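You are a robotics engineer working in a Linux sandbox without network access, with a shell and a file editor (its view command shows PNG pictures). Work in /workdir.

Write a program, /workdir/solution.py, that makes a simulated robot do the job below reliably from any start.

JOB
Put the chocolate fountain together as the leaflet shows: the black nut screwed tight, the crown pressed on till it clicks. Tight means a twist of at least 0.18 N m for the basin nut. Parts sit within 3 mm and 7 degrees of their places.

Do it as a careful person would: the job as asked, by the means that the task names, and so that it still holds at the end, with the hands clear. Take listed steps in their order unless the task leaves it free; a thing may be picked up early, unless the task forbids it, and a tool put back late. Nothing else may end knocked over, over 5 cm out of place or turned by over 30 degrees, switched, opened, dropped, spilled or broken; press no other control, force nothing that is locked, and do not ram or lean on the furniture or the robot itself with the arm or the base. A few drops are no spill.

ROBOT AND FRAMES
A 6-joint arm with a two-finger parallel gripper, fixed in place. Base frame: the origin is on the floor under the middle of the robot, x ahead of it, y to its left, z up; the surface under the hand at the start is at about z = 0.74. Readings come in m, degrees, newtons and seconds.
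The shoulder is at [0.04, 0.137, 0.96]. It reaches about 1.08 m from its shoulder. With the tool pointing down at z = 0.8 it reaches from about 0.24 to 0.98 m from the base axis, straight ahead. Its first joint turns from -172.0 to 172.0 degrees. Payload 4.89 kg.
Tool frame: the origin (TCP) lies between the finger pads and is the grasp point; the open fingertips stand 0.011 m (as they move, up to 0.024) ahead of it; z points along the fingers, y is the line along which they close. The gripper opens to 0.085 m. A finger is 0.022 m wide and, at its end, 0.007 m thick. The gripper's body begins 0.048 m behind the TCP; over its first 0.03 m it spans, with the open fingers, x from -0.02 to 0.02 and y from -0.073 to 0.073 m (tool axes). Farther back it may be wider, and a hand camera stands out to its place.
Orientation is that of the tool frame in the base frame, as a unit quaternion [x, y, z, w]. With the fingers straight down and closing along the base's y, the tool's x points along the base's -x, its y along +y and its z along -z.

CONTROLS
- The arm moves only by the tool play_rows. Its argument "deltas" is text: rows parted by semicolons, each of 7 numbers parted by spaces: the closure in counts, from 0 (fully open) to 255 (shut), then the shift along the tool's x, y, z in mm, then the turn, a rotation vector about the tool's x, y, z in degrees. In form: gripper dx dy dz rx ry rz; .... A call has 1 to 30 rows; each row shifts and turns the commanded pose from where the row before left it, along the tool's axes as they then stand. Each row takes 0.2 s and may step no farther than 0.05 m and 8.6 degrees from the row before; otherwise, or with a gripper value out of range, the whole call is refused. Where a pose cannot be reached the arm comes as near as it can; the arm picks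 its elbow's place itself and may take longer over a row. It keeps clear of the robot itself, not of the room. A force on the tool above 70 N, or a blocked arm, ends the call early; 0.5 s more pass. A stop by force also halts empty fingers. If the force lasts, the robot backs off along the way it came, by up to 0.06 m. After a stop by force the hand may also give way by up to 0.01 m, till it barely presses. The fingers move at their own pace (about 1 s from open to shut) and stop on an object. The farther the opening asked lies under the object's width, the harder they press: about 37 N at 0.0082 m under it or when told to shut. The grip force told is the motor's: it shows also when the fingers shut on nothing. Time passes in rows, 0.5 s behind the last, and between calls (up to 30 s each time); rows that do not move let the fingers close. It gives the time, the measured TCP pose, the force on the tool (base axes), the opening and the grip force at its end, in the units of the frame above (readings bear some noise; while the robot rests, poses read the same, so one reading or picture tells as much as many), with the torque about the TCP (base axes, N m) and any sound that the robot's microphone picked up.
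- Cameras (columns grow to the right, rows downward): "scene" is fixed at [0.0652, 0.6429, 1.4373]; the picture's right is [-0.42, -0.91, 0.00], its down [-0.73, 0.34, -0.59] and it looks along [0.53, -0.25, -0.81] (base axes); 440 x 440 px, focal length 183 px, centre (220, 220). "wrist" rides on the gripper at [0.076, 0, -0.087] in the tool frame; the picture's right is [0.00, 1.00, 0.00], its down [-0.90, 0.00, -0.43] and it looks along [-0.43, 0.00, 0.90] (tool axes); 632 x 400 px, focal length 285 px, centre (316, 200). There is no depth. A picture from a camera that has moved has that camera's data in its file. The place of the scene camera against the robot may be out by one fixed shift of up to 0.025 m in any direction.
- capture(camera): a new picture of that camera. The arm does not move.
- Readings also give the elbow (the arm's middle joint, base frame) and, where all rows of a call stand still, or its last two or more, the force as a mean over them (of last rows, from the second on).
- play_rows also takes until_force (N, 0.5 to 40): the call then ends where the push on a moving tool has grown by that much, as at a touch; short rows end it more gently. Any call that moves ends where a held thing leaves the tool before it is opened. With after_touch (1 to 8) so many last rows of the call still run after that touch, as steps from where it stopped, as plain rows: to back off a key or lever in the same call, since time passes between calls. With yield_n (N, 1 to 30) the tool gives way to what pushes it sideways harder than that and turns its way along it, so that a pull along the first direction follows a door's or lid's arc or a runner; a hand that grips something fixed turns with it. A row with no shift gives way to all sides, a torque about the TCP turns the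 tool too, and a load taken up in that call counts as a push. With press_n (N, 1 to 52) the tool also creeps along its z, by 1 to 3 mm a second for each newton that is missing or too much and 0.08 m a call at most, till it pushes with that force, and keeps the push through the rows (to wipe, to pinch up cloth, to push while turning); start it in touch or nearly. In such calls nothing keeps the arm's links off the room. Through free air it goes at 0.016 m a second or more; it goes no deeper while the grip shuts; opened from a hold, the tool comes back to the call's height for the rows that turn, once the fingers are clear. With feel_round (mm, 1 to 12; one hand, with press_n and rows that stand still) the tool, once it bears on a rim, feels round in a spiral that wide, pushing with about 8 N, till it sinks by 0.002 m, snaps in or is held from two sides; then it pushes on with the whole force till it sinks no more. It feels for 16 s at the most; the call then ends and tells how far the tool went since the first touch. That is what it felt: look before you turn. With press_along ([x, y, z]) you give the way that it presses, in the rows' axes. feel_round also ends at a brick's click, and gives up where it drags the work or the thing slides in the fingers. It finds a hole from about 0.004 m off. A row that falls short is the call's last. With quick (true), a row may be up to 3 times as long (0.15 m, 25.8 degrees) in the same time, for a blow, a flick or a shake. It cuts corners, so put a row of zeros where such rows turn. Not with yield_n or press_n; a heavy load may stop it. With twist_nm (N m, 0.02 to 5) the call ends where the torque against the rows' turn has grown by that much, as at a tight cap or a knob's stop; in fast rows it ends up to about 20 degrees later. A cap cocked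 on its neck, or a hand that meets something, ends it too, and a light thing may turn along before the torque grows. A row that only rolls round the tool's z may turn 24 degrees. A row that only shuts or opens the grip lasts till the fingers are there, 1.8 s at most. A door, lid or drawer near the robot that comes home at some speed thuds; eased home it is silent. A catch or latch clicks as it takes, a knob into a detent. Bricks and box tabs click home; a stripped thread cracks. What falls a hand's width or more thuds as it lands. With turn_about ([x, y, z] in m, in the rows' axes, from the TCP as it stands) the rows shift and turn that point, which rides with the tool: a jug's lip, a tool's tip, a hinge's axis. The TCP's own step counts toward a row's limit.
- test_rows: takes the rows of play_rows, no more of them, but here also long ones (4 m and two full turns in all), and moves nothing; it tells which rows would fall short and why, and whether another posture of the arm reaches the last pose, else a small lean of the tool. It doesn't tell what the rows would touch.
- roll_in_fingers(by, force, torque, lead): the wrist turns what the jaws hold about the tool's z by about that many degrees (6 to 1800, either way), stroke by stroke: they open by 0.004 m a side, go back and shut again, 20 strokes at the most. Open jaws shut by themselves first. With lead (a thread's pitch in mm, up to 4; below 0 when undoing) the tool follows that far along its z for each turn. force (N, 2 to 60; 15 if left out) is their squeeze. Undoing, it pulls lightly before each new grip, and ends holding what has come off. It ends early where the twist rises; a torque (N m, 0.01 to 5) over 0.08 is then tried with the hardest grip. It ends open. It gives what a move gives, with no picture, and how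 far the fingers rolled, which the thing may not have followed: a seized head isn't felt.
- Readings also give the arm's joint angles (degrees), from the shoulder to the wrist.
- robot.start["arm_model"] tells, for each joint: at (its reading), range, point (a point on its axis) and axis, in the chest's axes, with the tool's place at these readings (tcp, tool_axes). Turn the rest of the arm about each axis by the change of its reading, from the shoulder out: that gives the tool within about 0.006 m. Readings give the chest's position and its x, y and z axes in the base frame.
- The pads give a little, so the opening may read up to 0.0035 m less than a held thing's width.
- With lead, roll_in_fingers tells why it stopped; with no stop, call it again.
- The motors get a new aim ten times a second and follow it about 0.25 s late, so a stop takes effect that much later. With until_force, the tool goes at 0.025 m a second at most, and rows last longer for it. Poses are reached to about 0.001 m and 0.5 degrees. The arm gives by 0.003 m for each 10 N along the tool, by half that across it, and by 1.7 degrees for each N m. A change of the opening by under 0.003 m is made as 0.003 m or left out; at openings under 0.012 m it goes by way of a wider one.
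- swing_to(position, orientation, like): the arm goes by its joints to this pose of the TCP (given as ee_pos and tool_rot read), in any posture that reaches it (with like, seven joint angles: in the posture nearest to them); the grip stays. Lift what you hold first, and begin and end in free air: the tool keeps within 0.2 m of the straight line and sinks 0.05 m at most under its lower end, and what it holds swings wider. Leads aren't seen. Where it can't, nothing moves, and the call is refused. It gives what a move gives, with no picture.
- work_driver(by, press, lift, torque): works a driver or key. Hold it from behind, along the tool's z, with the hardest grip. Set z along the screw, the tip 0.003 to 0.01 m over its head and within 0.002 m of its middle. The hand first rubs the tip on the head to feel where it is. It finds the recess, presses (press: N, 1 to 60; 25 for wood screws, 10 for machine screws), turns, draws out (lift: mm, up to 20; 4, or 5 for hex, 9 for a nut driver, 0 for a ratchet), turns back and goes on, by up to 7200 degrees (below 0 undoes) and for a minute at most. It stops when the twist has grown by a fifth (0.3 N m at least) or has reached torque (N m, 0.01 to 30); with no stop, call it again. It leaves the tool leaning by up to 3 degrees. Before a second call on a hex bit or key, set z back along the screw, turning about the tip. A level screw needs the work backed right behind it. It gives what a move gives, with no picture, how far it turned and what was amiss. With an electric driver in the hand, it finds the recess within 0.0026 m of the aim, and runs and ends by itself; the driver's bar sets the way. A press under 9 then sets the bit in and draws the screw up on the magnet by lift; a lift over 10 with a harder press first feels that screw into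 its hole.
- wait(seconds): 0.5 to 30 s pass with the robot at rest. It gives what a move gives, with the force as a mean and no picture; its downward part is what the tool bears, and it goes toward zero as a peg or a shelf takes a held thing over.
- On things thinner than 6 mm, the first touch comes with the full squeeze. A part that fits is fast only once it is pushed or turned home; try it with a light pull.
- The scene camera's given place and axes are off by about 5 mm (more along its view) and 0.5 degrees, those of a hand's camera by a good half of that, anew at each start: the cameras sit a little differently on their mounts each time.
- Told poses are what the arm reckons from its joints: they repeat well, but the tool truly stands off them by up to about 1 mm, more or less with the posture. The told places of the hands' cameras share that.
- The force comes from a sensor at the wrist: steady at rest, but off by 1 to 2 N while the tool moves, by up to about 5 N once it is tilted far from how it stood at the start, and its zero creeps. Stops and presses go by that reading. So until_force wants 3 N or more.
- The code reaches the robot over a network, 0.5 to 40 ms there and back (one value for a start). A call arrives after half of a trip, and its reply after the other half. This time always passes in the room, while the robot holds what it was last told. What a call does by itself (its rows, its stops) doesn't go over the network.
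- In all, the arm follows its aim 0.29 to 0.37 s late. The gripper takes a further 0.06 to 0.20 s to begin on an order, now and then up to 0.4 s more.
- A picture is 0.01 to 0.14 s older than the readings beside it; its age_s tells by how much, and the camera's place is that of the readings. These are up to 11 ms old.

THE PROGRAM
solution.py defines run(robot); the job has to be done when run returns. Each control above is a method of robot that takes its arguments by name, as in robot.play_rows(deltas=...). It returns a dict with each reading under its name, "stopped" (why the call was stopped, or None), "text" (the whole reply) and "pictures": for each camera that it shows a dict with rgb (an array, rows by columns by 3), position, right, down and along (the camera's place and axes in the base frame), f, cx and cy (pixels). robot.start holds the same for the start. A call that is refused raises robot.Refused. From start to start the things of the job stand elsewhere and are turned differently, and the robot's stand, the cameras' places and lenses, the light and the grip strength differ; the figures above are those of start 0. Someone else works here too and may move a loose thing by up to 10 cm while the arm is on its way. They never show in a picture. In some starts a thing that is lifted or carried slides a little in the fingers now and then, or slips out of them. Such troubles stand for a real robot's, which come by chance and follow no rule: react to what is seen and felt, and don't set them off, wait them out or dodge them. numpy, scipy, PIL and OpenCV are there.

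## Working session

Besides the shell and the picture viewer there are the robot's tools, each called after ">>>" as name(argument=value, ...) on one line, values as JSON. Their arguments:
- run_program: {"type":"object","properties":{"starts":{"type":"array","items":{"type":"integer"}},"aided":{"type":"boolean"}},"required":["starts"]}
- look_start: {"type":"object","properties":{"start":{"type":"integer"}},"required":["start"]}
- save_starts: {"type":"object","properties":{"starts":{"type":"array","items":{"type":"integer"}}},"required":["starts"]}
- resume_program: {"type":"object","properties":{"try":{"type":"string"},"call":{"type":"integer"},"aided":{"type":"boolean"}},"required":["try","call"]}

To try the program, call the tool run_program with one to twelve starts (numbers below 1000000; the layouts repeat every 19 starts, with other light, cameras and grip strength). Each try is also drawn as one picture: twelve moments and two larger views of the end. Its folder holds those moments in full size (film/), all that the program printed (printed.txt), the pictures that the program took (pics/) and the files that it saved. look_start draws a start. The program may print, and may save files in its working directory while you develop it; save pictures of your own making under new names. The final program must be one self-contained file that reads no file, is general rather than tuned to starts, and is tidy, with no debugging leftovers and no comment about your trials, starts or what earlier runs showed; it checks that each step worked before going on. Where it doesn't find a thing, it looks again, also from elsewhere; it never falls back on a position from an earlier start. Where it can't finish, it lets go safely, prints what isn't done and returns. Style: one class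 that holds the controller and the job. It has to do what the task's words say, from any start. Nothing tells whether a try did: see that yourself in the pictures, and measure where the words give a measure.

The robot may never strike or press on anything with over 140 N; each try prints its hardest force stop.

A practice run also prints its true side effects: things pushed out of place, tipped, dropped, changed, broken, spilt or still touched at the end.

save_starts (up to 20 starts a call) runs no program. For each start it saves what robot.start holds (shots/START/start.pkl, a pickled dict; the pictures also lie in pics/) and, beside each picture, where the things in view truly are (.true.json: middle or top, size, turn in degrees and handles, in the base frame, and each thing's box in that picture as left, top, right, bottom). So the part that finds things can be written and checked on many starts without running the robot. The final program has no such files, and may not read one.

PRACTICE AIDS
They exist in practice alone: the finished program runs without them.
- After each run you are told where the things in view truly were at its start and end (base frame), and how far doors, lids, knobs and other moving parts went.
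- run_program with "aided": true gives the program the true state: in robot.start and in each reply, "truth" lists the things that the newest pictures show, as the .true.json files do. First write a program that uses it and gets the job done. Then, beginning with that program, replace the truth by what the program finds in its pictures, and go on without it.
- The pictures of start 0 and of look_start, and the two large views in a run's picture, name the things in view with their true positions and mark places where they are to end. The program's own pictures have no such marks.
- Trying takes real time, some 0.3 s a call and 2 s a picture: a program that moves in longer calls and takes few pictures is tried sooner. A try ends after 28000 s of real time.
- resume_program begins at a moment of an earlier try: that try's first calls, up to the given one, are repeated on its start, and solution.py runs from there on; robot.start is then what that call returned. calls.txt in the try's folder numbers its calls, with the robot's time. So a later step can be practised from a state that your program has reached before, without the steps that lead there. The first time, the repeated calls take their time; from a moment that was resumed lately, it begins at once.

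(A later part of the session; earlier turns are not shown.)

```bash
cd /workdir; cat src/a_geometry.py src/b_vision.py
```

```text
"""Puts the chocolate fountain together: basin, nut, tower, auger, three tiers, crown.

All parts are bodies of revolution. Their outlines serve both to find them in the wrist camera's
pictures and to keep the arm clear of them. Lengths are in m unless they stand beside MM.
"""
import math
from collections import namedtuple
from functools import lru_cache

import cv2
import numpy as np
from scipy import ndimage, optimize
from scipy.spatial.transform import Rotation

MM = 1e-3
UP = np.array([0.0, 0.0, 1.0])
FINGERS_DOWN = np.diag([1.0, -1.0, -1.0])
FULL_OPENING = 0.085
TABLE = 0.74

# Half sections as (radius, height above the foot), in mm.
OUTLINES = {
    'base': [(0, 0), (70, 0), (69.5, 55), (56, 72), (54, 74.5), (12, 75), (12, 95), (10.5, 97.3), (7.3, 97.3),
             (4.3, 94), (4.3, 79), (0, 79)],
    'knob': [(60, 10), (79, 10), (79, 45), (60, 45)],
    'basin': [(12.8, 0), (52, 0), (68, 11), (78, 24), (82, 34), (84.4, 43.3), (80.3, 43.3), (78, 34), (74, 24),
              (65, 13), (50, 3.3), (12.8, 3.3)],
    'nut': [(12.6, 0), (16.5, 0), (16.8, 11), (16, 13), (12.6, 13)],
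    'tower': [(21.5, 0), (24.5, 0), (24.5, 52), (21.5, 55), (21.5, 88), (18.5, 91), (18.5, 121), (15.5, 124),
              (15.5, 156.5), (12.6, 157.3), (12.6, 20), (21.5, 16)],
    'auger': [(0, 0), (4.1, 0), (4.1, 26), (5.1, 28), (5.1, 33), (11.3, 33), (11.3, 150), (5.1, 150), (5.1, 156),
              (6.5, 159.5), (6.5, 177.3), (0, 177.3)],
    'shaft': [(0, 0), (4.1, 0), (4.1, 26), (5.1, 28), (5.1, 156), (6.5, 159.5), (6.5, 177.3), (0, 177.3)],
    'stand': [(0, 0), (45, 0), (45, 66), (0, 66)],
    'large tier': [(61, 0), (64, 0), (55, 10), (42, 19), (26, 26), (25.2, 42), (22.1, 42), (22.1, 23.5), (41, 16),
                   (53, 8)],
    'medium tier': [(47, 0), (50, 0), (43, 9), (34, 16), (23, 21), (22.2, 37), (19.1, 37), (19.1, 18.4), (33, 13),
                    (41, 7)],
    'small tier': [(35, 0), (38, 0), (33, 8), (27, 14), (20, 17.5), (19.2, 33.4), (16.1, 33.4), (16.1, 15), (26, 11),
                   (31, 6)],
    'crown': [(16, 0), (19.3, 0), (19.3, 10), (28, 19), (28, 32.2), (26.1, 32.2), (26, 21), (18.4, 13.2), (9.4, 13.2),
              (9.4, 10.5), (16, 10.5)],
}

# width: across the grip; tips: the fingertips' height above the part's foot; seat: the foot's height
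# above the table when the part is in place; entry: the same when it first meets the fountain;
# rests: the tilts, in degrees, at which it can come to rest on the table.
Step = namedtuple('Step', 'width tips seat entry rests')
STEPS = {
    'basin': Step(7 * MM, 27 * MM, 75 * MM, 97 * MM, (0, 180)),
    'nut': Step(34 * MM, 2 * MM, 84 * MM, 97 * MM, (0, 90)),
    'tower': Step(31 * MM, 126 * MM, 78 * MM, 97 * MM, (0, 95)),
    'auger': Step(13 * MM, 160 * MM, 79 * MM, 236 * MM, (90,)),
    'large tier': Step(50 * MM, 27.5 * MM, 108 * MM, 257 * MM, (0, 133, 180)),
    'medium tier': Step(44 * MM, 23 * MM, 149 * MM, 257 * MM, (0, 127, 180)),
    'small tier': Step(38 * MM, 19.5 * MM, 186 * MM, 257 * MM, (0, 119, 180)),
    'crown': Step(56 * MM, 7 * MM, 225.5 * MM, 257 * MM, (0, 67, 180)),
}
# The sections by which a long part can be picked up from the table, as (width, tips), in mm.
SECTIONS = {
    'tower': [(31, 128), (37, 95), (43, 60), (49, 25)],
    'auger': [(13, 160), (22, 120), (22, 95), (22, 70)],
}
NUT_HOME, NUT_PITCH, NUT_TWIST = 78 * MM, 2, 0.24
AUGER_FOOT = 6 * MM
STAND_WIDTH, STAND_HEIGHT = 64 * MM, 66 * MM
BOARD_WIDTH, BOARD_LENGTH, BOARD_LEAN = 0.42, 0.305, math.radians(30)

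# A body's frame has its origin in the middle of its foot and its z along its axis.
Body = namedtuple('Body', 'name pose')
Grasp = namedtuple('Grasp', 'pose width cost')
Arm = namedtuple('Arm', 'shoulder upper fore offset wrist hand limits')


# ---------------------------------------------------------------- poses

def unit(v):
    return v / np.maximum(np.linalg.norm(v, axis=-1, keepdims=True), 1e-12)


def wrap(angle):
    return (angle + np.pi) % (2 * np.pi) - np.pi


def grid(*ranges):
    """All combinations of the values, one to a row."""
    return np.stack(np.meshgrid(*map(np.atleast_1d, ranges), indexing='ij'), -1).reshape(-1, len(ranges))


def level(angle):
    """The level unit vector with this heading."""
    angle = np.asarray(angle, float)
    return np.stack([np.cos(angle), np.sin(angle), np.zeros_like(angle)], -1)


def turn(rotvec):
    return Rotation.from_rotvec(rotvec).as_matrix()


def pose_of(position=(0, 0, 0), axes=np.eye(3)):
    position, axes = np.asarray(position, float), np.asarray(axes, float)
    pose = np.zeros(np.broadcast_shapes(position.shape[:-1], axes.shape[:-2]) + (4, 4))
    pose[..., :3, :3], pose[..., :3, 3], pose[..., 3, 3] = axes, position, 1
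    return pose


def shifted(pose, by):
    return pose_of(pose[..., :3, 3] + by, pose[..., :3, :3])


def carried(pose, points):
    return points @ np.swapaxes(pose[..., :3, :3], -1, -2) + pose[..., None, :3, 3]


def swing(source, target):
    """The rotation vector of the shortest turn from one direction to another."""
    normal = np.cross(source, target)
    return unit(normal) * math.atan2(np.linalg.norm(normal), source @ target)


def nudge(twist):
    """The pose for a small shift and turn."""
    twist = np.asarray(twist, float)
    return pose_of(twist[..., :3], turn(twist[..., 3:]))


def spins(count):
    """Poses that turn about z in so many even steps."""
    return pose_of(axes=turn(np.arange(count)[:, None] * 2 * np.pi / count * UP))


def foot_of(body):
    return body.pose[:3, 3]


def moved(body, by):
    return Body(body.name, by @ body.pose)


def tilt_of(body):
    return math.degrees(math.acos(np.clip(body.pose[2, 2], -1, 1)))


def is_lying(body):
    return 25 < tilt_of(body) < 155


# ---------------------------------------------------------------- shapes

FIELD_CELL, FIELD_BORDER = 0.25 * MM, 40 * MM


@lru_cache(None)
def size_of(name):
    """Greatest radius and height."""
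    return tuple(np.max(OUTLINES[name], axis=0) * MM)


@lru_cache(None)
def distance_field(name):
    radius, height = size_of(name)
    solid = np.zeros((int((height + 2 * FIELD_BORDER) / FIELD_CELL), int((radius + FIELD_BORDER) / FIELD_CELL)),
                     np.uint8)
    corners = (np.array(OUTLINES[name]) * MM + [0, FIELD_BORDER]) / FIELD_CELL
    cv2.fillPoly(solid, [np.round(corners).astype(np.int32)], 1)
    outside, inside = (cv2.distanceTransform(mask, cv2.DIST_L2, 5) for mask in (1 - solid, solid))
    return (outside - inside) * FIELD_CELL


def on_axis(body, height):
    return foot_of(body) + height * body.pose[:3, 2]


def middle_of(body):
    return on_axis(body, size_of(body.name)[1] / 2)


def apart(a, b):
    """The level distance between two bodies' middles."""
    return math.hypot(*(middle_of(a) - middle_of(b))[:2])


def astray(a, b):
    """How far the ends of a body's axis lie apart in two of its poses."""
    return max(np.linalg.norm(on_axis(a, height) - on_axis(b, height)) for height in (0, size_of(a.name)[1]))


def bottom_of(body):
    radius, height = np.array(OUTLINES[body.name]).T * MM
    return foot_of(body)[2] + (height * body.pose[2, 2] - radius * math.hypot(*body.pose[:2, 2])).min()


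def at_rest(name, rotvec, spot):
    """The part, turned so, with its middle over the spot and its lowest point at the spot's height."""
    part = Body(name, pose_of(axes=turn(rotvec)))
    return moved(part, pose_of(spot - np.r_[middle_of(part)[:2], bottom_of(part)]))


def distance_to(body, points):
    """Signed distance from the points to the body's surface."""
    offset = points - foot_of(body)
    if body.name == 'leaflet':
        return distance_to_board(offset @ body.pose[:3, :3])
    if body.name == 'wall':
        return -offset @ body.pose[:3, 1]
    if body.name == 'stand':
        half = np.array([STAND_WIDTH, STAND_WIDTH, STAND_HEIGHT]) / 2
        gaps = np.abs(offset @ body.pose[:3, :3] - half * UP) - half
        return np.linalg.norm(np.maximum(gaps, 0), axis=-1) + np.minimum(gaps.max(-1), 0)
    field = distance_field(body.name)
    height = offset @ body.pose[:3, 2]
    column = np.sqrt(np.maximum(np.einsum('...i,...i', offset, offset) - height ** 2, 0)) / FIELD_CELL
    row = (height + FIELD_BORDER) / FIELD_CELL
    near_row, near_column = np.clip(row, 0, field.shape[0] - 1), np.minimum(column, field.shape[1] - 1)
    beyond = np.hypot(row - near_row, column - near_column) * FIELD_CELL
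    return field[(near_row + 0.5).astype(int), (near_column + 0.5).astype(int)] + 0.7 * beyond


def distance_to_board(points):
    """The leaflet's board leans back from its foot line; the room under it counts as taken."""
    side, back, height = np.moveaxis(points, -1, 0)
    gaps = np.array([np.max([height * math.sin(BOARD_LEAN) - back * math.cos(BOARD_LEAN), back - 0.2,
                             height - BOARD_LENGTH * math.cos(BOARD_LEAN)], axis=0), np.abs(side) - BOARD_WIDTH / 2])
    return np.hypot(*np.maximum(gaps, 0)) + np.minimum(gaps.max(0), 0)


def along_polygon(corners, spacing):
    corners = np.asarray(corners, float)
    return np.concatenate([np.linspace(a, b, int(np.linalg.norm(b - a) / spacing) + 1, endpoint=False)
                           for a, b in zip(corners, np.roll(corners, -1, axis=0))])


@lru_cache(None)
def skin_of(name):
    """Points on the outside of a part, in its own frame."""
    hull = cv2.convexHull(np.array(OUTLINES[name] + [(0, 0)], np.float32))[:, 0]
    section = along_polygon(hull, 30) * MM
    angles = np.linspace(0, 2 * np.pi, 24 if size_of(name)[0] > 0.03 else 8, endpoint=False)
    return (section[:, None, :1] * level(angles) + section[:, None, 1:] * UP).reshape(-1, 3)


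# ---------------------------------------------------------------- hand and arm

def fingertip(opening):
    """How far the fingertips stand ahead of the TCP."""
    return math.sqrt(0.0575 ** 2 - (opening / 2 - 0.0055) ** 2) - 0.033


def finger_slabs(opening):
    """One finger's links as (half thickness, outline in the tool's y and z), in mm; the pad comes first."""
    y, z = opening / 2 / MM, fingertip(opening) / MM
    return [(11, [(y, z), (y + 7.5, z), (y + 10, z - 22), (y + 10, z - 38), (y, z - 38)]),
            (14, [(y + 2, z - 34), (y + 12, z - 22), (y + 32, z - 46), (y + 32, z - 56), (y + 2, z - 50)]),
            (20, [(0, -50), (y + 1, z - 40), (y + 14, z - 42), (y + 32, z - 50), (73, -68), (73, -92), (0, -95)])]


@lru_cache(None)
def hand_points(opening):
    """Points on the hand in the tool frame, and which of them belong to the fingers' ends."""
    points, ends = [], []
    for index, (half, outline) in enumerate(finger_slabs(opening)):
        edge = [(x, side * y, z) for y, z in along_polygon(outline, 13) for side in (-1, 1) for x in (-half, 0, half)]
        points += edge
        ends += [index < 2] * len(edge)
    camera = [(x, y, z) for x, z in along_polygon([(54, -80), (92, -80), (102, -100), (90, -130), (40, -130)], 16)
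              for y in (-25, -8, 8, 25)]
    housing = [(40 * math.cos(a), 40 * math.sin(a), z) for a in np.arange(16) * np.pi / 8 for z in (-76, -95, -115)]
    points += camera + housing
    ends += [False] * len(camera + housing)
    return np.array(points) * MM, np.array(ends)


def read_arm(start):
    model = start['arm_model']
    point, axis = np.array(model['point']), np.array(model['axis'])

    def across(vector, normal):
        return np.linalg.norm(vector - normal * (vector @ normal))

    limits = np.array(model['range'])[[0, 1, 3, 4, 5, 6]] + [[5, -5], [5, -5], [12, -12], [8, -8], [0, 0], [8, -8]]
    limits[4] = 25, 155
    return Arm(np.array(start['chest position']) + point[0], across(point[3] - point[1], axis[1]),
               across(point[4] - point[3], axis[1]), (point[5] - point[0]) @ axis[1],
               across(point[6] - point[5], axis[6]), (np.array(model['tcp']) - point[5]) @ axis[6],
               np.radians(limits))


LINK_RADIUS = 0.052


def solve_arm(arm, poses):
    """Joint angles (nan out of reach) for tool poses, elbow up, and the centres of balls that cover the links."""
    x, y, z = (poses[..., :3, i] for i in range(3))
    wrist = poses[..., :3, 3] - arm.hand * z - arm.shoulder
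    with np.errstate(invalid='ignore'):
        pan = np.arctan2(wrist[..., 1], wrist[..., 0]) - np.arcsin(arm.offset / np.hypot(wrist[..., 0], wrist[..., 1]))
        out, left = level(pan), level(pan + np.pi / 2)
        pitch = np.arctan2((z * out).sum(-1), -z[..., 2])
        link = out * np.cos(pitch)[..., None] + UP * np.sin(pitch)[..., None]
        bend = wrist - arm.wrist * link
        reach, rise = (bend * out).sum(-1), bend[..., 2]
        elbow = np.arccos((reach ** 2 + rise ** 2 - arm.upper ** 2 - arm.fore ** 2) / (2 * arm.upper * arm.fore))
    lift = np.arctan2(reach, rise) - np.arctan2(arm.fore * np.sin(elbow), arm.upper + arm.fore * np.cos(elbow))
    joints = np.stack([pan, lift, elbow, lift + elbow + pitch, np.arccos(np.clip((z * left).sum(-1), -1, 1)),
                       np.arctan2((y * link).sum(-1), -(x * link).sum(-1))], -1)
    knee = arm.upper * (out * np.sin(lift)[..., None] + UP * np.cos(lift)[..., None])
    chain = [(knee, bend - arm.offset * left, 9), (bend - arm.offset * left, bend + 0.015 * left, 5),
             (bend - 0.015 * link, wrist + 0.015 * link, 4), (wrist - 0.015 * z, wrist + (arm.hand - 0.15) * z, 4)]
    balls = np.stack([a + (b - a) * t for a, b, count in chain for t in np.linspace(0, 1, count)], -2)
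    return joints, balls + arm.shoulder


def polar_state(arm, pose):
    """A pose as radius and bearing round the arm's axis, height, the hand's heading and its lean."""
    offset = pose[:3, 3] - arm.shoulder
    bearing = math.atan2(offset[1], offset[0])
    lean = swing(-UP, pose[:3, 2])
    ahead = turn(-lean) @ pose[:3, 0]
    heading = math.atan2(ahead[1], ahead[0])
    joints = np.nan_to_num(solve_arm(arm, pose)[0])
    by_joints = wrap(joints[0] - bearing) - joints[5]
    relative = by_joints + wrap(heading - bearing - np.pi - by_joints)
    return np.array([math.hypot(*offset[:2]), bearing, pose[2, 3], relative, *(turn(-heading * UP) @ lean)[:2]])


def polar_poses(arm, states):
    radius, bearing, height, relative = states[:, :4].T
    position = arm.shoulder * [1, 1, 0] + radius[:, None] * level(bearing) + height[:, None] * UP
    lean = np.column_stack([states[:, 4:], np.zeros(len(states))])
    return pose_of(position, turn((bearing + np.pi + relative)[:, None] * UP) @ turn(lean) @ FINGERS_DOWN)


def span(a, b):
    """About how far the hand's points travel between two polar states."""
    change = b - a
    return max(np.linalg.norm(change[:3] * [1, max(a[0], b[0]), 1]),
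               0.2 * (abs(change[3] + change[1]) + np.linalg.norm(change[4:])))


def grasps_for(name, tight=False):
    """The ways to hold a part, with the tool's pose in its frame: the usual ones, or those for a `tight` spot."""
    step = STEPS[name]

    def leaning(lean, tips, aside=None, depth=0, width=step.width):
        """The hand leans about its closing line; the part's axis crosses the pads `depth` behind their ends."""
< truncated lines 346-582 >
...oosely, closely)))
    return map(np.concatenate, zip(*found))


def support(sights, bodies):
    """The share of the bodies' edges that the pictures bear out, and on how many points that rests."""
    _, shares = borne_out(sights, bodies)
    return shares.sum() / (len(shares) + 10), len(shares)


def best_supported(sights, options):
    return max(((support(sights, bodies)[0], bodies) for bodies in options), key=lambda pair: pair[0], default=(0, []))


def best_twist(sights, bodies, twists, blur, frame=None):
    """The bodies after that one of the twists (in `frame`, else the first body's) which suits the pictures best."""
    frame = bodies[0].pose if frame is None else frame
    moves = frame @ nudge(twists) @ np.linalg.inv(frame)
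    total, count = np.zeros(len(moves)), np.zeros(len(moves))
    for view, others in sights:
        points, _, normals = visible_edges(view, bodies, others, spacing=7)
        pixels = project(view, carried(moves, points))
        shown = sample(free_pixels(view), pixels) > 0
        total, count = total + (agreement(view, pixels, normals, blur) * shown).sum(1), count + shown.sum(1)
    return [moved(body, moves[np.argmax(total / (count + 0.3 * count.max() + 1))]) for body in bodies]


def refine(sights, bodies, spread, frame=None, reaches=(3, 2, 1.5)):
    """The bodies, moved as one till their edges lie on those of the pictures."""
    frame, so_far = bodies[0].pose if frame is None else frame, np.zeros(6)
    for reach in reaches:
        rows = []
        for view, others in sights:
            points, pixels, normals = visible_edges(view, bodies, others)
            rows.append((twist_rates(points, pixel_rates(view, points, normals), frame),
                         *edge_offsets(view, pixels, normals, reach)))
        change = robust_solve(*map(np.concatenate, zip(*rows)), spread, so_far, reach / 3)
        so_far += change
        move = frame @ nudge(change) @ np.linalg.inv(frame)
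        bodies, frame = [moved(body, move) for body in bodies], move @ frame
    return bodies


def with_flights(sights, bodies):
    """The bodies and, where the auger is among them, its flights, turned as suits the pictures best."""
    options = [[*bodies, Body('flights', pose)] for body in bodies if body.name == 'auger'
               for pose in body.pose @ spins(10)]
    return best_supported(sights, options)[1] or bodies


def level_frame(body):
    """The frame with z up at the body's middle; its x heads as the axis of a lying body does."""
    return pose_of(middle_of(body), turn(math.atan2(*body.pose[1::-1, 2]) * is_lying(body) * UP))


def lean_to_fit(sights, stand, auger, flights):
    """The auger in its stand: as it is, or leaning in the hole if that suits the pictures plainly better."""
    sights = [(view, [*others, stand]) for view, others in sights]
    hole, steps = pose_of(on_axis(auger, STAND_HEIGHT / 2)), np.linspace(-0.1, 0.1, 13)
    options = [best_twist(sights, [auger, Body('flights', pose)], grid(0, 0, 0, steps, steps, 0), 1.3, hole)
               for pose in auger.pose @ spins(8)]
    bodies = refine(sights, best_supported(sights, options)[1], [MM, MM, 0.2 * MM, 0.01, 0.01, 0.2])
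    if support(sights, bodies)[0] < support(sights, [auger, flights])[0] + 0.1:
        bodies = [auger, flights]
    return Fit(*support(sights, bodies), [stand, bodies[0]])


def slide_to_fit(sights, stack, reach=0):
    """A stack that rests on something level, slid till it fits the pictures, and how well it then does.

    With a `reach`, all places that near are tried first.
    """
    frame, turnable = level_frame(stack[0]), stack[0].name == 'stand' or is_lying(stack[0])
    bodies = with_flights(sights, stack)
    if reach:
        steps = np.linspace(-1, 1, 9)
        twists = grid(reach * steps, reach * steps, MM * np.arange(-1, 2), 0, 0, 0.1 * steps if turnable else 0)
        bodies = best_twist(sights, bodies, twists, 1.5, frame)
    bodies = refine(sights, bodies, [4 * MM, 4 * MM, 0.3 * MM, 0, 0, 0.1 * turnable], frame)
    if [body.name for body in stack] == ['stand', 'auger']:
        return lean_to_fit(sights, *bodies)
    return Fit(*support(sights, bodies), bodies[:len(stack)])


def on_plane(view, pixels, height):
    rays = np.column_stack([(pixels - view.centre) / view.focal, np.ones(len(pixels))]) @ view.camera[:3, :3].T
    eye = view.camera[:3, 3]
    return eye[:2] + rays[:, :2] * ((height - eye[2]) / np.minimum(rays[:, 2], -1e-3))[:, None]


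def unexplained(view, bodies, height):
    """The view without the edges that belong to these bodies, which stand on a level plane."""
    ridges = view.ridges.copy()
    rows, columns = np.nonzero(np.linalg.norm(ridges, axis=-1) > 0.1)
    spots = np.insert(on_plane(view, np.column_stack([columns, rows]), height), 2, height, axis=1)
    known = ~in_sight(spots, view.camera[:3, 3], bodies, margin=2.5 * MM)
    ridges[rows[known], columns[known]] = 0
    return view._replace(ridges=ridges)


def edges_on_plane(view, height):
    """The picture's thin edges cast on a level plane: their places, directions and the lengths they count for."""
    ridges = view.ridges @ [1, 1j] * free_pixels(view)
    rows, columns = np.nonzero(np.abs(ridges) > 0.2)
    pixels, ridges = np.column_stack([columns, rows]), ridges[rows, columns]
    spots = on_plane(view, pixels, height)
    steps = on_plane(view, pixels + level(np.angle(ridges) / 2 + np.pi / 2)[:, :2], height) - spots
    return spots, steps, np.abs(ridges) * np.minimum(np.linalg.norm(steps, axis=1), 2.5 * MM)


def peaks_of(values, count, window=7):
    tops = np.argwhere(values == ndimage.maximum_filter(values, window))
    return tops[np.argsort(-values[tuple(tops.T)])[:count]]


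def ring_centres(views, rings, middle, reach, count):
    """The likeliest places of an upright axis with these rings (radius, z), by the votes of all edge pixels."""
    cell = 2 * MM
    bins = int(2 * reach / cell)
    corner = middle[:2] - reach
    total = 0
    for radius, height in rings:
        spots, steps, weights = map(np.concatenate, zip(*(edges_on_plane(view, height) for view in views)))
        votes = np.zeros((bins, bins), np.float32)
        for side in (-radius, radius):
            cells = np.floor((spots + side * unit(steps) @ [[0, 1], [-1, 0]] - corner) / cell).astype(int)
            inside = np.all((cells >= 0) & (cells < bins), axis=1)
            np.add.at(votes, tuple(cells[inside].T), weights[inside])
        blur = 1 + radius / 0.06
        sharp = cv2.GaussianBlur(votes, (0, 0), blur) - cv2.GaussianBlur(votes, (0, 0), 4 * blur)
        total = total + blur * np.sqrt(np.maximum(sharp, 0))
    return corner + (peaks_of(total, count) + 0.5) * cell


def square_poses(views, height, middle, reach, count):
    """The likeliest places and headings of the stand's top, by the votes of all edge pixels."""
    cell, headings = 3 * MM, 48
    bins = int(2 * reach / cell)
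    corner = middle[:2] - reach
    votes = np.zeros(headings * bins * bins)
    for view in views:
        spots, steps, weights = edges_on_plane(view, height)
        for side in (-1, 1):
            ahead = side * unit(steps)
            heading = np.round(np.arctan2(ahead[:, 1], ahead[:, 0]) / (2 * np.pi) * headings).astype(int) % headings
            along = np.linspace(-0.45, 0.45, 20)[:, None, None]
            cells = np.floor((spots + STAND_WIDTH * (along * ahead + ahead @ [[0, 0.5], [-0.5, 0]]) - corner) / cell)
            inside = np.all((cells >= 0) & (cells < bins), axis=-1)
            index = (heading * bins + cells[..., 0]) * bins + cells[..., 1]
            votes += np.bincount(index[inside].astype(int), (weights * inside)[inside], len(votes))
    votes = ndimage.gaussian_filter(votes.reshape(headings, bins, bins).astype(np.float32), 0.8, mode='wrap')
    total = np.sqrt(votes).reshape(4, -1, bins, bins).sum(0)
    return [(corner + (top + 0.5) * cell, total[:, top[0], top[1]].argmax() * 2 * np.pi / headings)
            for top in peaks_of(total.max(0), count)]


def patch_poses(views, body, middle, reach, count):
    """The likeliest places and headings of a lying body, which shows as a patch full of edges on the bare table."""
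    cell, headings = 3 * MM, np.arange(48) * np.pi / 48
    bins = int(2 * reach / cell)
    corner, (radius, length) = middle[:2] - reach, size_of(body.name)
    spots, _, weights = map(np.concatenate, zip(*(edges_on_plane(view, middle_of(body)[2]) for view in views)))
    density = np.histogram2d(*((spots - corner) / cell).T, bins, [[0, bins]] * 2, weights=weights)[0]
    offsets, votes = (np.moveaxis(np.indices((81, 81)), 0, -1) - 40) * cell, []
    for heading in headings:
        along, across = (np.abs(offsets @ level(heading + angle)[:2]) for angle in (0, np.pi / 2))
        beyond = np.hypot(np.maximum(along - max(length / 2 - radius, 0), 0), across) - radius
        patch, border = beyond < 0, (beyond > 6 * MM) & (beyond < 25 * MM)
        kernel = patch / patch.sum() - 1.5 * border / border.sum()
        votes.append(cv2.filter2D(density, -1, kernel, borderType=cv2.BORDER_CONSTANT))
    votes = ndimage.gaussian_filter(np.array(votes), (0, 0.7, 0.7))
    return [(corner + (top + 0.5) * cell, headings[votes[:, top[0], top[1]].argmax()])
            for top in peaks_of(votes.max(0), count, 15)]


def straight_lines(views, height, count):
    """The longest straight edges on a level plane, each as its normal's heading and its distance from the origin."""
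    spots, steps, weights = map(np.concatenate, zip(*(edges_on_plane(view, height) for view in views)))
    cell, bins, headings = 4 * MM, 400, np.radians(np.arange(360))
    votes = np.zeros((len(headings), bins))
    for tally, normal in zip(votes, level(headings)[:, :2]):
        cells = (spots @ normal / cell).astype(int)
        fitting = (np.abs(unit(steps) @ normal) < 0.12) & (cells > 0) & (cells < bins)
        tally += np.bincount(cells[fitting], weights[fitting], bins)
    return [(headings[row], (column + 0.5) * cell) for row, column in peaks_of(votes, count)]


def candidates(stack, sights, middle, reach, count):
    """A stack of bodies, slid to each place within `reach` of `middle` where the pictures hint at it."""
    lowest, views = stack[0], [view for view, _ in sights]
    if is_lying(lowest):
        return [found for centre, heading in patch_poses(views, lowest, middle, reach, count // 2)
                for found in turn_to_fit(sights, lowest, centre, heading)]
    if lowest.name == 'stand':
        stack = [moved(body, pose_of(axes=lowest.pose[:3, :3].T)) for body in stack]
        places = square_poses(views, foot_of(lowest)[2] + STAND_HEIGHT, middle, reach, count)
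    else:
        rings = [(radius * MM, on_axis(body, height * MM)[2]) for body in stack for radius, height in RINGS[body.name]]
        places = [(centre, 0) for centre in ring_centres(views, rings, middle, reach, count)]
    back = pose_of(-middle_of(stack[0]) * [1, 1, 0])
    return [[moved(body, pose_of([*centre, 0], turn(heading * UP)) @ back) for body in stack]
            for centre, heading in places]


def turn_to_fit(sights, body, centre, heading):
    """The two best ways to lay a body near the centre; a long one lies about along the heading."""
    radius, length = size_of(body.name)
    if length > 3 * radius:
        headings = heading + np.array([0, np.pi])
        twists = grid(np.arange(-24, 25, 2) * MM, np.arange(-6, 6.1, 1.5) * MM, 0, 0, 0, np.linspace(-0.12, 0.12, 13))
    else:
        headings = np.arange(24) * np.pi / 12
        twists = grid(np.arange(-14, 15, 2) * MM, np.arange(-14, 15, 2) * MM, 0, 0, 0, [-0.09, 0, 0.09])
    frames = pose_of([*centre, middle_of(body)[2]], turn(headings[:, None] * UP))
    back = np.linalg.inv(level_frame(body))
    options = [best_twist(sights, [moved(body, frame @ back)], twists, 1.3, frame) for frame in frames]
    return sorted(options, key=lambda bodies: -support(sights, bodies)[0])[:2]


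def find_leaflets(sights, table):
    """The leaflets on their boards: long straight edges on the table, with a leaning side at one end at least."""
    rated = []
    for heading, distance in straight_lines([view for view, _ in sights], table, 30):
        board = Body('leaflet', pose_of(distance * level(heading) + table * UP, turn((heading - np.pi / 2) * UP)))
        face = board.pose[:3, :3] @ [0, -math.cos(BOARD_LEAN), math.sin(BOARD_LEAN)]
        facing = [sight for sight in sights if (sight[0].camera[:3, 3] - foot_of(board)) @ face > 0.15]
        if not facing:
            continue
        slides = np.arange(-1, 1, 5 * MM)[:, None] * board.pose[:3, 0]
        points, tangents = edges_of(board, facing[0][0]._replace(camera=shifted(board.pose, 0.6 * UP)), 6)
        total = 0
        for view, _ in facing:
            pixels, normals = project_edges(view, points + slides[:, None], tangents)
            total = total + ((agreement(view, pixels, normals, 2) - 0.2) * sample(free_pixels(view), pixels)).sum(1)
        board = Body('leaflet', shifted(board.pose, slides[np.argmax(total)]))
        board, = refine(facing, [board], [0.01, 0.01, 0, 0, 0, 0.03], reaches=(5, 3, 2))
        points, shares = borne_out(facing, [board])
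        at_foot = points[:, 2] < table + MM
        if min(shares[part].sum() / (part.sum() + 20) for part in (at_foot, ~at_foot)) > 0.3:
            rated.append((shares.sum(), board))
    boards = []
    for _, board in sorted(rated, key=lambda pair: -pair[0]):
        if all(np.linalg.norm(foot_of(board) - foot_of(other)) > 0.35 for other in boards):
            boards.append(board)
    return boards


def calibrate(views, bodies):
    """Adjusts the camera's mount, the table's height and the bodies' places till all the views agree.

    Returns the correction of the mount and the bodies.
    """
    spread = np.r_[3 * MM, 3 * MM, 5 * MM, 0.006, 0.006, 0.006, 1.5 * MM, np.full(2 * len(bodies), 0.02)]
    so_far = np.zeros(len(spread))
    for reach in (6, 6, 4, 4, 3, 2, 2, 1.5, 1.5):
        rows = []
        for view in views:
            view = view._replace(camera=view.camera @ nudge(so_far[:6]))
            for index, body in enumerate(bodies):
                points, pixels, normals = visible_edges(view, [body], [other for other in bodies if other is not body])
                rates, row = pixel_rates(view, points, normals), np.zeros((len(points), len(spread)))
                row[:, :6], row[:, 6] = -twist_rates(points, rates, view.camera), rates[:, 2]
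                row[:, 7 + 2 * index:9 + 2 * index] = rates[:, :2]
                rows.append((row, *edge_offsets(view, pixels, normals, reach)))
        change = robust_solve(*map(np.concatenate, zip(*rows)), spread, so_far, reach / 3)
        so_far += change
        bodies = [moved(body, pose_of([*shift, change[6]])) for body, shift in zip(bodies, change[7:].reshape(-1, 2))]
    return nudge(so_far[:6]), bodies
```

```bash
cd /workdir; cat src/c_head.py src/c_plan.py
```

```text
# ---------------------------------------------------------------- the job

SPARE_OPENING, RELEASE_OPENING = 0.02, 0.014
HOVER = 0.015
TRAVEL_ROOM = 0.03
SURVEY_HEIGHT = 0.35
SURE, FAINT, HINT = 0.42, 0.25, 0.15  # shares of a thing's edges that the pictures have to bear out
TOUCH = 5


class FountainBuilder:
    """Drives the robot and keeps what it knows of the table: a body for each thing that it has seen."""

    def __init__(self, robot):
        self.robot = robot
        self.arm = read_arm(robot.start)
        self.table = TABLE
        self.things = {}
        self.fixtures = []
        self.vacated = []
        self.held = None
        self.lost = False
        self.nut_down = False
        self.done = []
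        self.sounds = []
        self.closure = 0
        self.view = None
        self.note(robot.start)
        self.mount = np.linalg.inv(self.pose) @ told_camera(robot.start['pictures']['wrist'])

    # ------------------------------------------------------------ moving

    def note(self, reply):
        self.reading = reply
        self.pose = pose_of(reply['ee_pos'], Rotation.from_quat(reply['tool_rot']).as_matrix())
        self.opening = min(reply['finger_gap'], FULL_OPENING)
        self.sounds.append(str(reply.get('heard')))
        if self.held and (self.opening < 2 * MM or 'left the tool' in str(reply.get('stopped'))):
            part, self.held = moved(self.held, self.pose), None
            self.things[part.name], self.lost = part, True
            raise RuntimeError(f'the {part.name} slipped out of the fingers')
        return reply

    def play(self, poses, **options):
        """Runs through the poses, a row for each, and tells why it was stopped, if it was."""
        rows = []
        for before, after in zip([self.pose, *poses], poses):
            step = np.linalg.inv(before) @ after
            numbers = [*step[:3, 3] / MM, *Rotation.from_matrix(step[:3, :3]).as_rotvec(degrees=True)]
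            rows.append(f'{self.closure} ' + ' '.join(f'{number:.3f}' for number in numbers))
        for first in range(0, len(rows), 30):
            if self.note(self.robot.play_rows(deltas='; '.join(rows[first:first + 30]), **options))['stopped']:
                break
        return self.reading['stopped']

    def line(self, goal, pace=0.02, **options):
        shift = goal[:3, 3] - self.pose[:3, 3]
        spin = Rotation.from_matrix(goal[:3, :3] @ self.pose[:3, :3].T).as_rotvec()
        count = int(max(np.linalg.norm(shift) / pace, np.linalg.norm(spin) / 0.1)) + 1
        part = np.r_[np.arange(1, count + 1) / count, 1][:, None]
        return self.play(pose_of(self.pose[:3, 3] + part * shift, turn(part * spin) @ self.pose[:3, :3]), **options)

    def rise(self, by, pace=0.02):
        self.line(shifted(self.pose, by * UP), pace)

    def set_fingers(self, opening):
        self.closure = int(round(255 * (1 - np.clip(opening / FULL_OPENING, 0, 1))))
        self.play([self.pose] * 2)

    def travel(self, goal):
        stopped = self.play([*self.route(goal), goal])
        if stopped:
            raise RuntimeError(f'stopped on the way: {stopped}')

    def route(self, goal):
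        """Poses that lead to the goal with room to spare: short, and low where a part is carried."""
        start, end = polar_state(self.arm, self.pose), polar_state(self.arm, goal)
        chance = np.random.default_rng(0)
        ways = [[start, end]]
        for height in self.table + np.arange(0.07, 0.56, 0.04):
            for radius in (1.1, 0.9, 0.8, 0.7, 0.55):
                lifted = [np.r_[min(s[0], radius), s[1], max(s[2], height), s[3:]] for s in (start, end)]
                ways.append([start, *lifted, end])
        for share, rise in grid((0.4, 0.55, 0.7, 0.85), (0, 0.03, 0.06)):
            via = start + share * (end - start)
            via[2] = start[2] + rise
            ways.append([start, np.r_[start[:2], via[2], start[3:]], via, end])
        for _ in range(300):
            vias = [start + (end - start) * chance.uniform(low, low + 0.4, 6) for low in (-0.1, 0.7)]
            for via, near in zip(vias, (start, end)):
                via[:4] += chance.normal([-0.03, 0, 0.08, 0], [0.08, 0.12, 0.08, 0.3])
                via[4:] = near[4:]
            ways.append([start, *vias, end])

        def cost(a, b):
            drop = (a[2] + b[2]) / 2 - self.table if self.held else 0
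            return span(a, b) + 10 * drop * math.hypot(b[0] - a[0], a[0] * (b[1] - a[1]))

        ways.sort(key=lambda way: sum(map(cost, way, way[1:])))
        at_ends = self.room(np.array([self.pose, goal]), self.opening, self.held)
        for wanted in (TRAVEL_ROOM, TRAVEL_ROOM / 3):
            for way in ways:
                states = np.concatenate([np.linspace(a, b, 2 * int(span(a, b) / 0.028 + 1) + 1)[1:]
                                         for a, b in zip(way, way[1:]) if span(a, b) > 1e-6] or [[end, end]])
                poses = polar_poses(self.arm, states)
                away = [np.linalg.norm(poses[:, :3, 3] - pose[:3, 3], axis=1) for pose in (self.pose, goal)]
                needed = np.minimum.reduce([np.full(len(poses), wanted)]
                                           + [max(room, -0.01) - 3 * MM + 0.15 * d for room, d in zip(at_ends, away)])
                if all((self.room(poses[first::4], self.opening, self.held) > needed[first::4]).all()
                       for first in (0, 2, 1, 3) if first < len(poses)):
                    return poses[1::2]
        raise RuntimeError('no free way for the arm')

    # ------------------------------------------------------------ planning

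    def coaxial(self, part):
        """The other things that stand on the same axis as this upright part."""
        return [body for body in self.things.values()
                if body.name != part.name and apart(body, part) < 0.02 and max(tilt_of(body), tilt_of(part)) < 30]

    def stack(self, name):
        """The thing with all that stands on its axis, the lowest first."""
        return sorted([self.things[name], *self.coaxial(self.things[name])], key=lambda body: foot_of(body)[2])

    def room(self, poses, opening, held=None, fingered=(), without=()):
        """How far hand, arm and held part stay from everything at each pose; -1 where the arm can't go.

        The fingers' ends and the held part may be at the `fingered` things, and close to the table if some are named.
        """
        joints, balls = solve_arm(self.arm, poses)
        possible = np.all((joints > self.arm.limits[:, 0]) & (joints < self.arm.limits[:, 1]), axis=-1)
        result = np.full(possible.shape, -1.0)
        if not possible.any():
            return result
        local, ends = hand_points(round(opening, 3))
        hand = carried(poses[possible], local)
        groups = {'ends': (hand[:, ends], 0), 'hand': (hand[:, ~ends], 0), 'arm': (balls[possible], LINK_RADIUS)}
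        if held:
            groups['held'] = (carried(poses[possible] @ held.pose, skin_of(held.name)), 0)
        bodies = [body for body in self.things.values() if body.name not in without]
        bodies += [Body('knob', body.pose) for body in bodies if body.name == 'base']
        least = np.full(len(hand), 0.05)
        for kind, (points, radius) in groups.items():
            at_work = fingered and kind in ('ends', 'held')
            gaps = [distance_to(fixture, points) for fixture in self.fixtures]
            gaps.append(np.where(points[..., 2] > self.table - MM, 1, -1) if at_work else points[..., 2] - self.table)
            if kind != 'arm':
                gaps.append(np.linalg.norm((points - self.arm.shoulder)[..., :2], axis=-1) - 0.22)
            for gap in gaps:
                least = np.minimum(least, gap.min(-1) - radius)
            middle = points.mean(1)
            extent = np.linalg.norm(points - middle[:, None], axis=-1).max() + radius + 0.05
            for body in bodies:
                near = distance_to(body, middle) < extent
                if near.any() and not (at_work and body.name in fingered):
                    least[near] = np.minimum(least[near], distance_to(body, points[near]).min(-1) - radius)
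        result[possible] = least
        return result

    def best_pose(self, part, poses, height, opening, least, held=None):
        """The best of these poses of the hand at a part that goes up or down by `height`: (merit, pose) or None."""
        fingered = [part.name] + [body.name for body in self.coaxial(part)]
        rises = np.linspace(0, height, int(height / 0.03) + 2)[:, None] * UP
        room = self.room(shifted(poses[:, None], rises), opening, held, fingered, without=[part.name]).min(1)
        joints = np.nan_to_num(solve_arm(self.arm, poses)[0])
        strain = np.abs(joints[:, 5]) / 4 + 0.3 * np.abs(joints[:, 4] - np.pi / 2) + np.maximum(joints[:, 2] - 2.3, 0)
        merit = np.minimum(room / 0.004, 2 + np.minimum(room, 0.025) / 0.012) - strain - 8 * np.abs(poses[:, 2, 1])
        best = np.argmax(np.where(room > least, merit, -np.inf))
        return (merit[best], poses[best]) if room[best] > least else None

    def lift_for(self, part):
        """How far a part has to go up to be free of what it stands in or on."""
        tops = [on_axis(body, size_of(body.name)[1])[2] for body in self.coaxial(part)]
        return max([0.04] + [top + HOVER - foot_of(part)[2] for top in tops])

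    def seated(self, name):
        """The part as it is to sit on the fountain."""
        height = NUT_HOME if name == 'nut' and self.nut_down else STEPS[name].seat
        return Body(name, pose_of(foot_of(self.things['base']) + height * UP))

    def plan_fit(self, name, grasp, least=4 * MM):
        step, part = STEPS[name], self.seated(name)
        return self.best_pose(part, part.pose @ spins(48) @ grasp, step.entry + HOVER - step.seat,
                              step.width + RELEASE_OPENING, least)

    def plan_set_down(self):
        """The hand's pose that leaves the held part just over a free spot, as upright as it can be."""
        name, step = self.held.name, STEPS[self.held.name]
        grasp, opening = np.linalg.inv(self.held.pose), self.opening + SPARE_OPENING
        radius, height = size_of(name)
        places = [*self.vacated, foot_of(self.things['base'])]
        spots = [np.r_[(a + b)[:2] / 2, self.table + 4 * MM] for i, a in enumerate(self.vacated) for b in places[i:]]
        choices = [[at_rest(name, side * math.radians(tilt) * unit(grasp[:3, 1] * [1, 1, 0]), spot)
                    for spot in spots for side in {-1 if tilt else 1, 1}]
                   for tilt in (step.rests if height > 3 * radius else (0, 20, 35, 48, 57, 65, 90))]
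        if name == 'auger':
            choices.insert(0, [Body(name, pose_of(foot_of(self.things['stand']) + AUGER_FOOT * UP))])
        for parts in choices:
            plans = []
            for part in parts:
                if [body.name for body in self.coaxial(part)] in ([], ['stand'] * (name == 'auger')):
                    middle = pose_of(middle_of(part))
                    poses = middle @ spins(24) @ np.linalg.inv(middle) @ part.pose @ grasp
                    plans.append(self.best_pose(part, poses, self.lift_for(part), opening, 4 * MM, self.held))
            if any(plans):
                return max(filter(None, plans),
                           key=lambda plan: plan[0] - 4 * abs(polar_state(self.arm, plan[1])[0] - 0.65))[1]
        raise RuntimeError(f'no place to set the {name} down')

    def plan_pick(self, name):
        """The hand's pose at the part, the width it grips and its opening; if it can be, fit for the fountain too."""
        part = self.things[name]
        for tight, spare, least in ((False, SPARE_OPENING, 1.5 * MM), (True, SPARE_OPENING / 2, -2 * MM)):
            options = []
            for grasp in grasps_for(name, tight):
                poses, opening = part.pose @ spins(48) @ grasp.pose, grasp.width + spare
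                pick = self.best_pose(part, poses, self.lift_for(part), opening, least)
                if pick:
                    fit = self.plan_fit(name, grasp.pose) or (-20,)
                    merit = pick[0] if tight else min(pick[0], fit[0]) + 0.3 * max(pick[0], fit[0]) - grasp.cost
                    options.append((merit, pick[1], grasp.width, opening))
            if options:
                return max(options, key=lambda option: option[0])[1:]
        raise RuntimeError(f'no room to take the {name}')

    def aligned(self, pose, foot):
        """The pose nearest to this one in which the held part stands upright over `foot`."""
        axes = (pose @ self.held.pose)[:3, :3]
        return pose_of(foot, turn(swing(axes[:, 2], UP)) @ axes) @ np.linalg.inv(self.held.pose)

    def viewpoint(self, pose, bodies):
        """A free pose near this one, turned alike, from which the camera tells well where the bodies stand."""
        steps = np.linspace(-0.12, 0.12, 7)
        shifts = grid(steps, steps, [-0.1, -0.04, 0, 0.04, 0.09])
        poses = shifted(pose, shifts)
        wanted = np.clip(self.room(pose[None], self.opening, self.held)[0] - MM, 0, TRAVEL_ROOM / 2)
        free = self.room(poses, self.opening, self.held) >= wanted
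        best = 0, pose
        for candidate, distance in zip(poses[free], np.linalg.norm(shifts[free], axis=1)):
            view = self.view._replace(camera=candidate @ np.linalg.inv(self.view.tool) @ self.view.camera,
                                      tool=candidate, opening=self.opening)
            points, _, normals = visible_edges(view, bodies, self.sights([view], bodies)[0][1], spacing=12)
            depths = np.linalg.norm(points - view.camera[:3, 3], axis=1, keepdims=True)
            rates = pixel_rates(view, points, normals)[:, :2] * np.minimum(depths / 0.12, 1) ** 3
            merit = np.linalg.eigvalsh(rates.T @ rates)[0] * math.exp(-distance / 0.08)
            if merit > best[0]:
                best = merit, candidate
        return best[1]
```

```bash
cd /workdir; cat src/d_look.py
```

```text
    # ------------------------------------------------------------ looking

    def look(self):
        picture = self.robot.capture(camera='wrist')['pictures']['wrist']
        self.view = make_view(picture, self.pose, self.opening, self.mount)
        return self.view

    def look_down(self, radius, bearing, height=SURVEY_HEIGHT, heading=0, lean=0):
        """Takes a view from this place, or from the nearest one on the same bearing where the arm has room."""
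        shifts = grid(np.arange(-15, 16) * 0.02, 0, np.arange(4) * 0.05, 0, 0, 0)
        shifts = shifts[np.argsort(np.linalg.norm(shifts, axis=1))]
        poses = polar_poses(self.arm, shifts + [radius, bearing, self.table + height, heading, 0, lean])
        free = self.room(poses, self.opening, self.held) > TRAVEL_ROOM / 2
        if free.any():
            self.travel(poses[np.argmax(free)])
        return self.look()

    def polar_place(self, body):
        offset = middle_of(body) - self.arm.shoulder
        return math.hypot(*offset[:2]), math.atan2(offset[1], offset[0])

    def sights(self, views, bodies):
        """The views, each with all that could hide these bodies in it."""
        names = [body.name for body in bodies]
        others = [body for body in self.things.values() if body.name not in names]
        held = [self.held] if self.held and self.held.name not in names else []
        return [(view, others + [moved(body, view.tool) for body in held]) for view in views]

    def guesses(self, name, lying=False):
        """The ways in which a thing may stand, or else lie, each as a stack."""
        if name not in STEPS or name in self.done:
            return [] if lying else [self.stack(name)]
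        guesses = [[at_rest(name, [0, math.radians(tilt), 0], self.table * UP)] for tilt in STEPS[name].rests]
        if name == 'auger':
            stand = self.things['stand']
            guesses.append([stand, Body(name, pose_of(foot_of(stand) + AUGER_FOOT * UP))])
        return [stack for stack in guesses if is_lying(stack[0]) == lying]

    def locate(self, guesses, views, middle, reach, count=8, least=SURE):
        """Looks for each of the stacks in the views, and takes note of the one that fits best, if any does."""
        fits = []
        for stack in guesses:
            sights, lying = self.sights(views, stack), is_lying(stack[0])
            if lying:
                sights = [(unexplained(view, others + self.fixtures, self.table), others) for view, others in sights]
            fits += [slide_to_fit(sights, found, 2 * MM * lying)
                     for found in candidates(stack, sights, middle, reach, count) if self.has_place(found)]
        best = max((fit for fit in fits if fit.count > 40), default=Fit(0, 0, []), key=lambda fit: fit.share)
        if best.share > least:
            self.things.update((body.name, body) for body in best.bodies)
        return best.share > least

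    def has_place(self, stack):
        """Whether nothing else is known to be where the stack is."""
        names, radius = [body.name for body in stack], size_of(stack[0].name)[0]
        return (all(apart(stack[0], other) > 0.7 * (radius + size_of(other.name)[0])
                    for other in self.things.values() if other.name not in names)
                and all(distance_to(fixture, middle_of(stack[0])) > 0 for fixture in self.fixtures))

    def calibrated(self, views):
        """Corrects the camera's mount by the things that the views show, and gives the views as they then are."""
        change, bodies = calibrate(views, list(self.things.values()))
        self.things = {body.name: body for body in bodies}
        self.mount, self.table = self.mount @ change, foot_of(self.things['base'])[2]
        return [view._replace(camera=view.camera @ change) for view in views]

    def survey(self):
        """Finds the base, tunes the camera on it, and then finds the parts and what stands behind them."""
        ahead = polar_state(self.arm, self.pose)[1]
        for swept in np.radians([0, 30, -30, 60, -60, 90, -90, 15, -15, 45, -45]):
            view = self.look_down(0.5, ahead + swept)
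            if self.locate([[Body('base', pose_of(self.table * UP))]], [view], self.pose[:3, 3], 0.5):
                break
        else:
            raise RuntimeError('the base is nowhere to be seen')
        radius, bearing = self.polar_place(self.things['base'])
        fan = [(0.48, 38), (0.48, 12), (0.48, -15), (0.76, -15), (0.76, 12), (0.76, 38)]
        views = [self.look_down(out, bearing + math.radians(aside)) for out, aside in fan]
        self.locate([[self.things['base']]], views, foot_of(self.things['base']), 0.15)
        radius, bearing = self.polar_place(self.things['base'])
        views += [self.look_down(radius, bearing, 0.22, heading) for heading in np.radians([-100, 0, 100])]
        views.append(self.look_down(radius - 0.2, bearing, 0.22, lean=math.radians(35)))
        views = self.calibrated(views)
        further = [(0.86, 0), (0.86, -22), (0.86, 25), (0.62, -35), (0.38, -10), (0.38, 25), (0.62, 55), (0.62, 25)]
        while not self.find_parts(views):
            if not further:
                raise RuntimeError('not all the parts are to be seen')
            out, aside = further.pop(0)
            views.append(self.look_down(out, bearing + math.radians(aside), SURVEY_HEIGHT - 0.03))
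        views = self.calibrated(views)
        self.things['auger'] = Body('auger', pose_of(foot_of(self.things['stand']) + AUGER_FOOT * UP))
        self.fixtures = find_leaflets(self.sights(views, []), self.table)
        if self.fixtures:
            nearest = min(self.fixtures, key=lambda leaflet: distance_to(leaflet, foot_of(self.things['base'])))
            wall = Body('wall', nearest.pose @ pose_of([0, 0.19, 0]))
            if all(distance_to(wall, foot_of(body)) > 0.05 for body in self.things.values()):
                self.fixtures.append(wall)

    def find_parts(self, views):
        names = ('basin', 'large tier', 'tower', 'medium tier', 'stand', 'crown', 'small tier', 'nut')
        for name in names:
            for chosen in (views, views[-1:]):
                if name not in self.things:
                    self.locate([[Body(name, pose_of(self.table * UP))]], chosen, foot_of(self.things['base']), 0.6, 20)
        return all(name in self.things for name in names)

    def follow(self, name):
        """Brings a thing's place up to date by the newest view, and tells whether that shows it."""
        stack = self.stack(name)
        if abs(bottom_of(stack[0]) - self.table) < 4 * MM:
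            stack = [moved(body, pose_of((self.table - bottom_of(stack[0])) * UP)) for body in stack]
        sights = self.sights([self.view], stack)
        fit = max((slide_to_fit(sights, stack, reach) for reach in (0, 4 * MM)), key=lambda fit: fit.share)
        if fit.share < (HINT if is_lying(stack[0]) else SURE):
            return self.locate(self.guesses(name), [self.view], middle_of(stack[0]), 0.14) or fit.share > FAINT
        self.things.update((body.name, body) for body in fit.bodies)
        return True

    def watch_others(self, name):
        """Follows up any other thing that the newest view should show and doesn't."""
        for other in sorted({self.stack(other)[-1].name for other in self.things} - {self.stack(name)[-1].name}):
            stack = self.stack(other)
            share, count = support(self.sights([self.view], stack), stack)
            steep = unit(self.view.camera[:3, 3] - foot_of(stack[0]))[2] > 0.6
            if steep and count > 50 and share < 0.12:
                self.follow(other)

    def search(self, name):
        """Looks for a thing from above, first round its last place, then all over; tells whether it was found.

        What seems to be the thing on its side is looked at from close by before it is believed.
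        """
        radius, bearing = self.polar_place(self.things[name])
        ahead = self.polar_place(self.things['base'])[1]
        places = [(radius - 0.08, bearing), (radius - 0.18, bearing + 0.15), (radius, bearing - 0.15)]
        places += [(out, ahead + aside) for out in (0.76, 0.48) for aside in (-0.3, 0.15, 0.6)]
        views = []
        for out, aside in places:
            views.append(self.look_down(out, aside, SURVEY_HEIGHT + 0.1 * bool(self.held)))
            self.watch_others(name)
            if self.locate(self.guesses(name), views[-1:], self.pose[:3, 3], 0.35):
                return True
            fallen = self.guesses(name, lying=True)
            if len(views) > 1 and self.locate(fallen, views[-3:], self.pose[:3, 3], 0.25, least=HINT):
                radius, bearing = self.polar_place(self.things[name])
                close = [self.look_down(radius - 0.02, bearing, 0.14, heading) for heading in (-0.8, 0.8)]
                if self.locate(self.guesses(name) + fallen, close, middle_of(self.things[name]), 0.12, 4, FAINT):
                    return True
        return False

    def whereabouts(self, name):
        """Looks at a thing anew, and tells whether it is 'there', has 'moved', is 'gone' or is 'hidden'."""
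        before, stack = self.things[name], self.stack(name)
        self.look()
        if self.held:
            self.measure_grip()
        if support(self.sights([self.view], stack), stack)[1] < 30:
            return 'hidden'
        seen = self.follow(name)
        self.watch_others(name)
        return 'gone' if not seen else 'there' if astray(before, self.things[name]) < 6 * MM else 'moved'

    def confirm(self, name, pose, bodies=None):
        """Goes near the pose to look at a thing, and tells whether it is where it was. If not, finds it again."""
        before = self.things[name]
        self.travel(self.viewpoint(pose, bodies or self.stack(name)))
        if self.whereabouts(name) in ('gone', 'hidden') and not self.search(name):
            raise RuntimeError(f'the {name} is nowhere to be seen')
        return astray(before, self.things[name]) < 6 * MM

    def measure_grip(self):
        """Finds in the newest view how the part sits in the fingers. The farther a slide, the plainer it must show."""
        part = moved(self.held, self.pose)
        sights = self.sights([self.view], [part])
        pinch, axis = carried(self.pose, (fingertip(self.opening) - 8 * MM) * UP)[0], part.pose[:3, 2]
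        across = unit(np.cross(self.pose[:3, 1], axis))
        steps, starts = np.linspace(-1, 1, 13), [[part]]
        if part.name == 'basin':
            spread = [3 * MM, 2 * MM, 3 * MM, 0.1, 0.1, 0.1]
            twists = grid(6 * MM * steps[::2], 0, 6 * MM * steps[::2], 0.25 * steps, 0.25 * steps, 0)
        else:
            pinch = foot_of(part) + axis * (axis @ (pinch - foot_of(part)))
            spread = [3 * MM, 0.5 * MM, 3 * MM, 0.01, 0.05, 0.3]
            twists = grid(12 * MM * steps, 0, 12 * MM * steps, 0, 0.2 * steps, 0)
        if part.name == 'auger':
            spread = [MM, 0.5 * MM, 3 * MM, 0.01, 0.02, 0.3]
            twists = grid(2 * MM * steps[::6], 0, 6 * MM * steps, 0, 0.04 * steps[::2], 0)
            starts = [[part, Body('flights', pose)] for pose in part.pose @ spins(8)]
        if support(sights, starts[0])[1] < 60:
            return
        frame = pose_of(pinch, np.column_stack([across, np.cross(axis, across), axis]))
        share, (part, *_) = best_supported(sights, [refine(sights, start, spread, frame) for start in starts])
        for scale in (1, 2.5):
            rough = [best_twist(sights, start, scale * twists, 1 + scale, frame) for start in starts]
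            rival, (other, *_) = best_supported(sights, [refine(sights, bodies, spread, frame) for bodies in rough])
            if rival > max(share + min(15 * astray(part, other), 0.2), SURE + 0.05 * (scale - 1)):
                share, part = rival, other
            if share > 0.55:
                break
        if share > SURE - 0.05:
            self.held = moved(part, np.linalg.inv(self.pose))

    def measure_seat(self, name, pose):
        """Looks from near the pose how a part sits on the fountain, and tells whether it is in its place."""
        self.things[name] = self.seated(name)
        relative = shifted(pose, -foot_of(self.things['base']))
        for _ in range(3):
            if self.confirm('base', shifted(relative, foot_of(self.things['base'])), [self.things[name]]):
                break
        home = self.seated(name)
        sights = self.sights([self.view], [home])
        start = best_twist(sights, [home], grid(0, 0, np.arange(-7, 40) * MM, 0, 0, 0), 1.5)
        part, = refine(sights, start, [0.7 * MM, 0.7 * MM, 3 * MM, 0.03, 0.03, 0])
        share = support(sights, [part])[0]
        at_home = support(sights, refine(sights, [home], [0.7 * MM, 0.7 * MM, 0.7 * MM, 0.01, 0.01, 0]))[0]
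        if at_home > max(share - 0.08, 0.3) or share > 0.35 and astray(part, home) < 3.5 * MM:
            return True
        self.things[name], self.lost = part, share < 0.35
        return False
```

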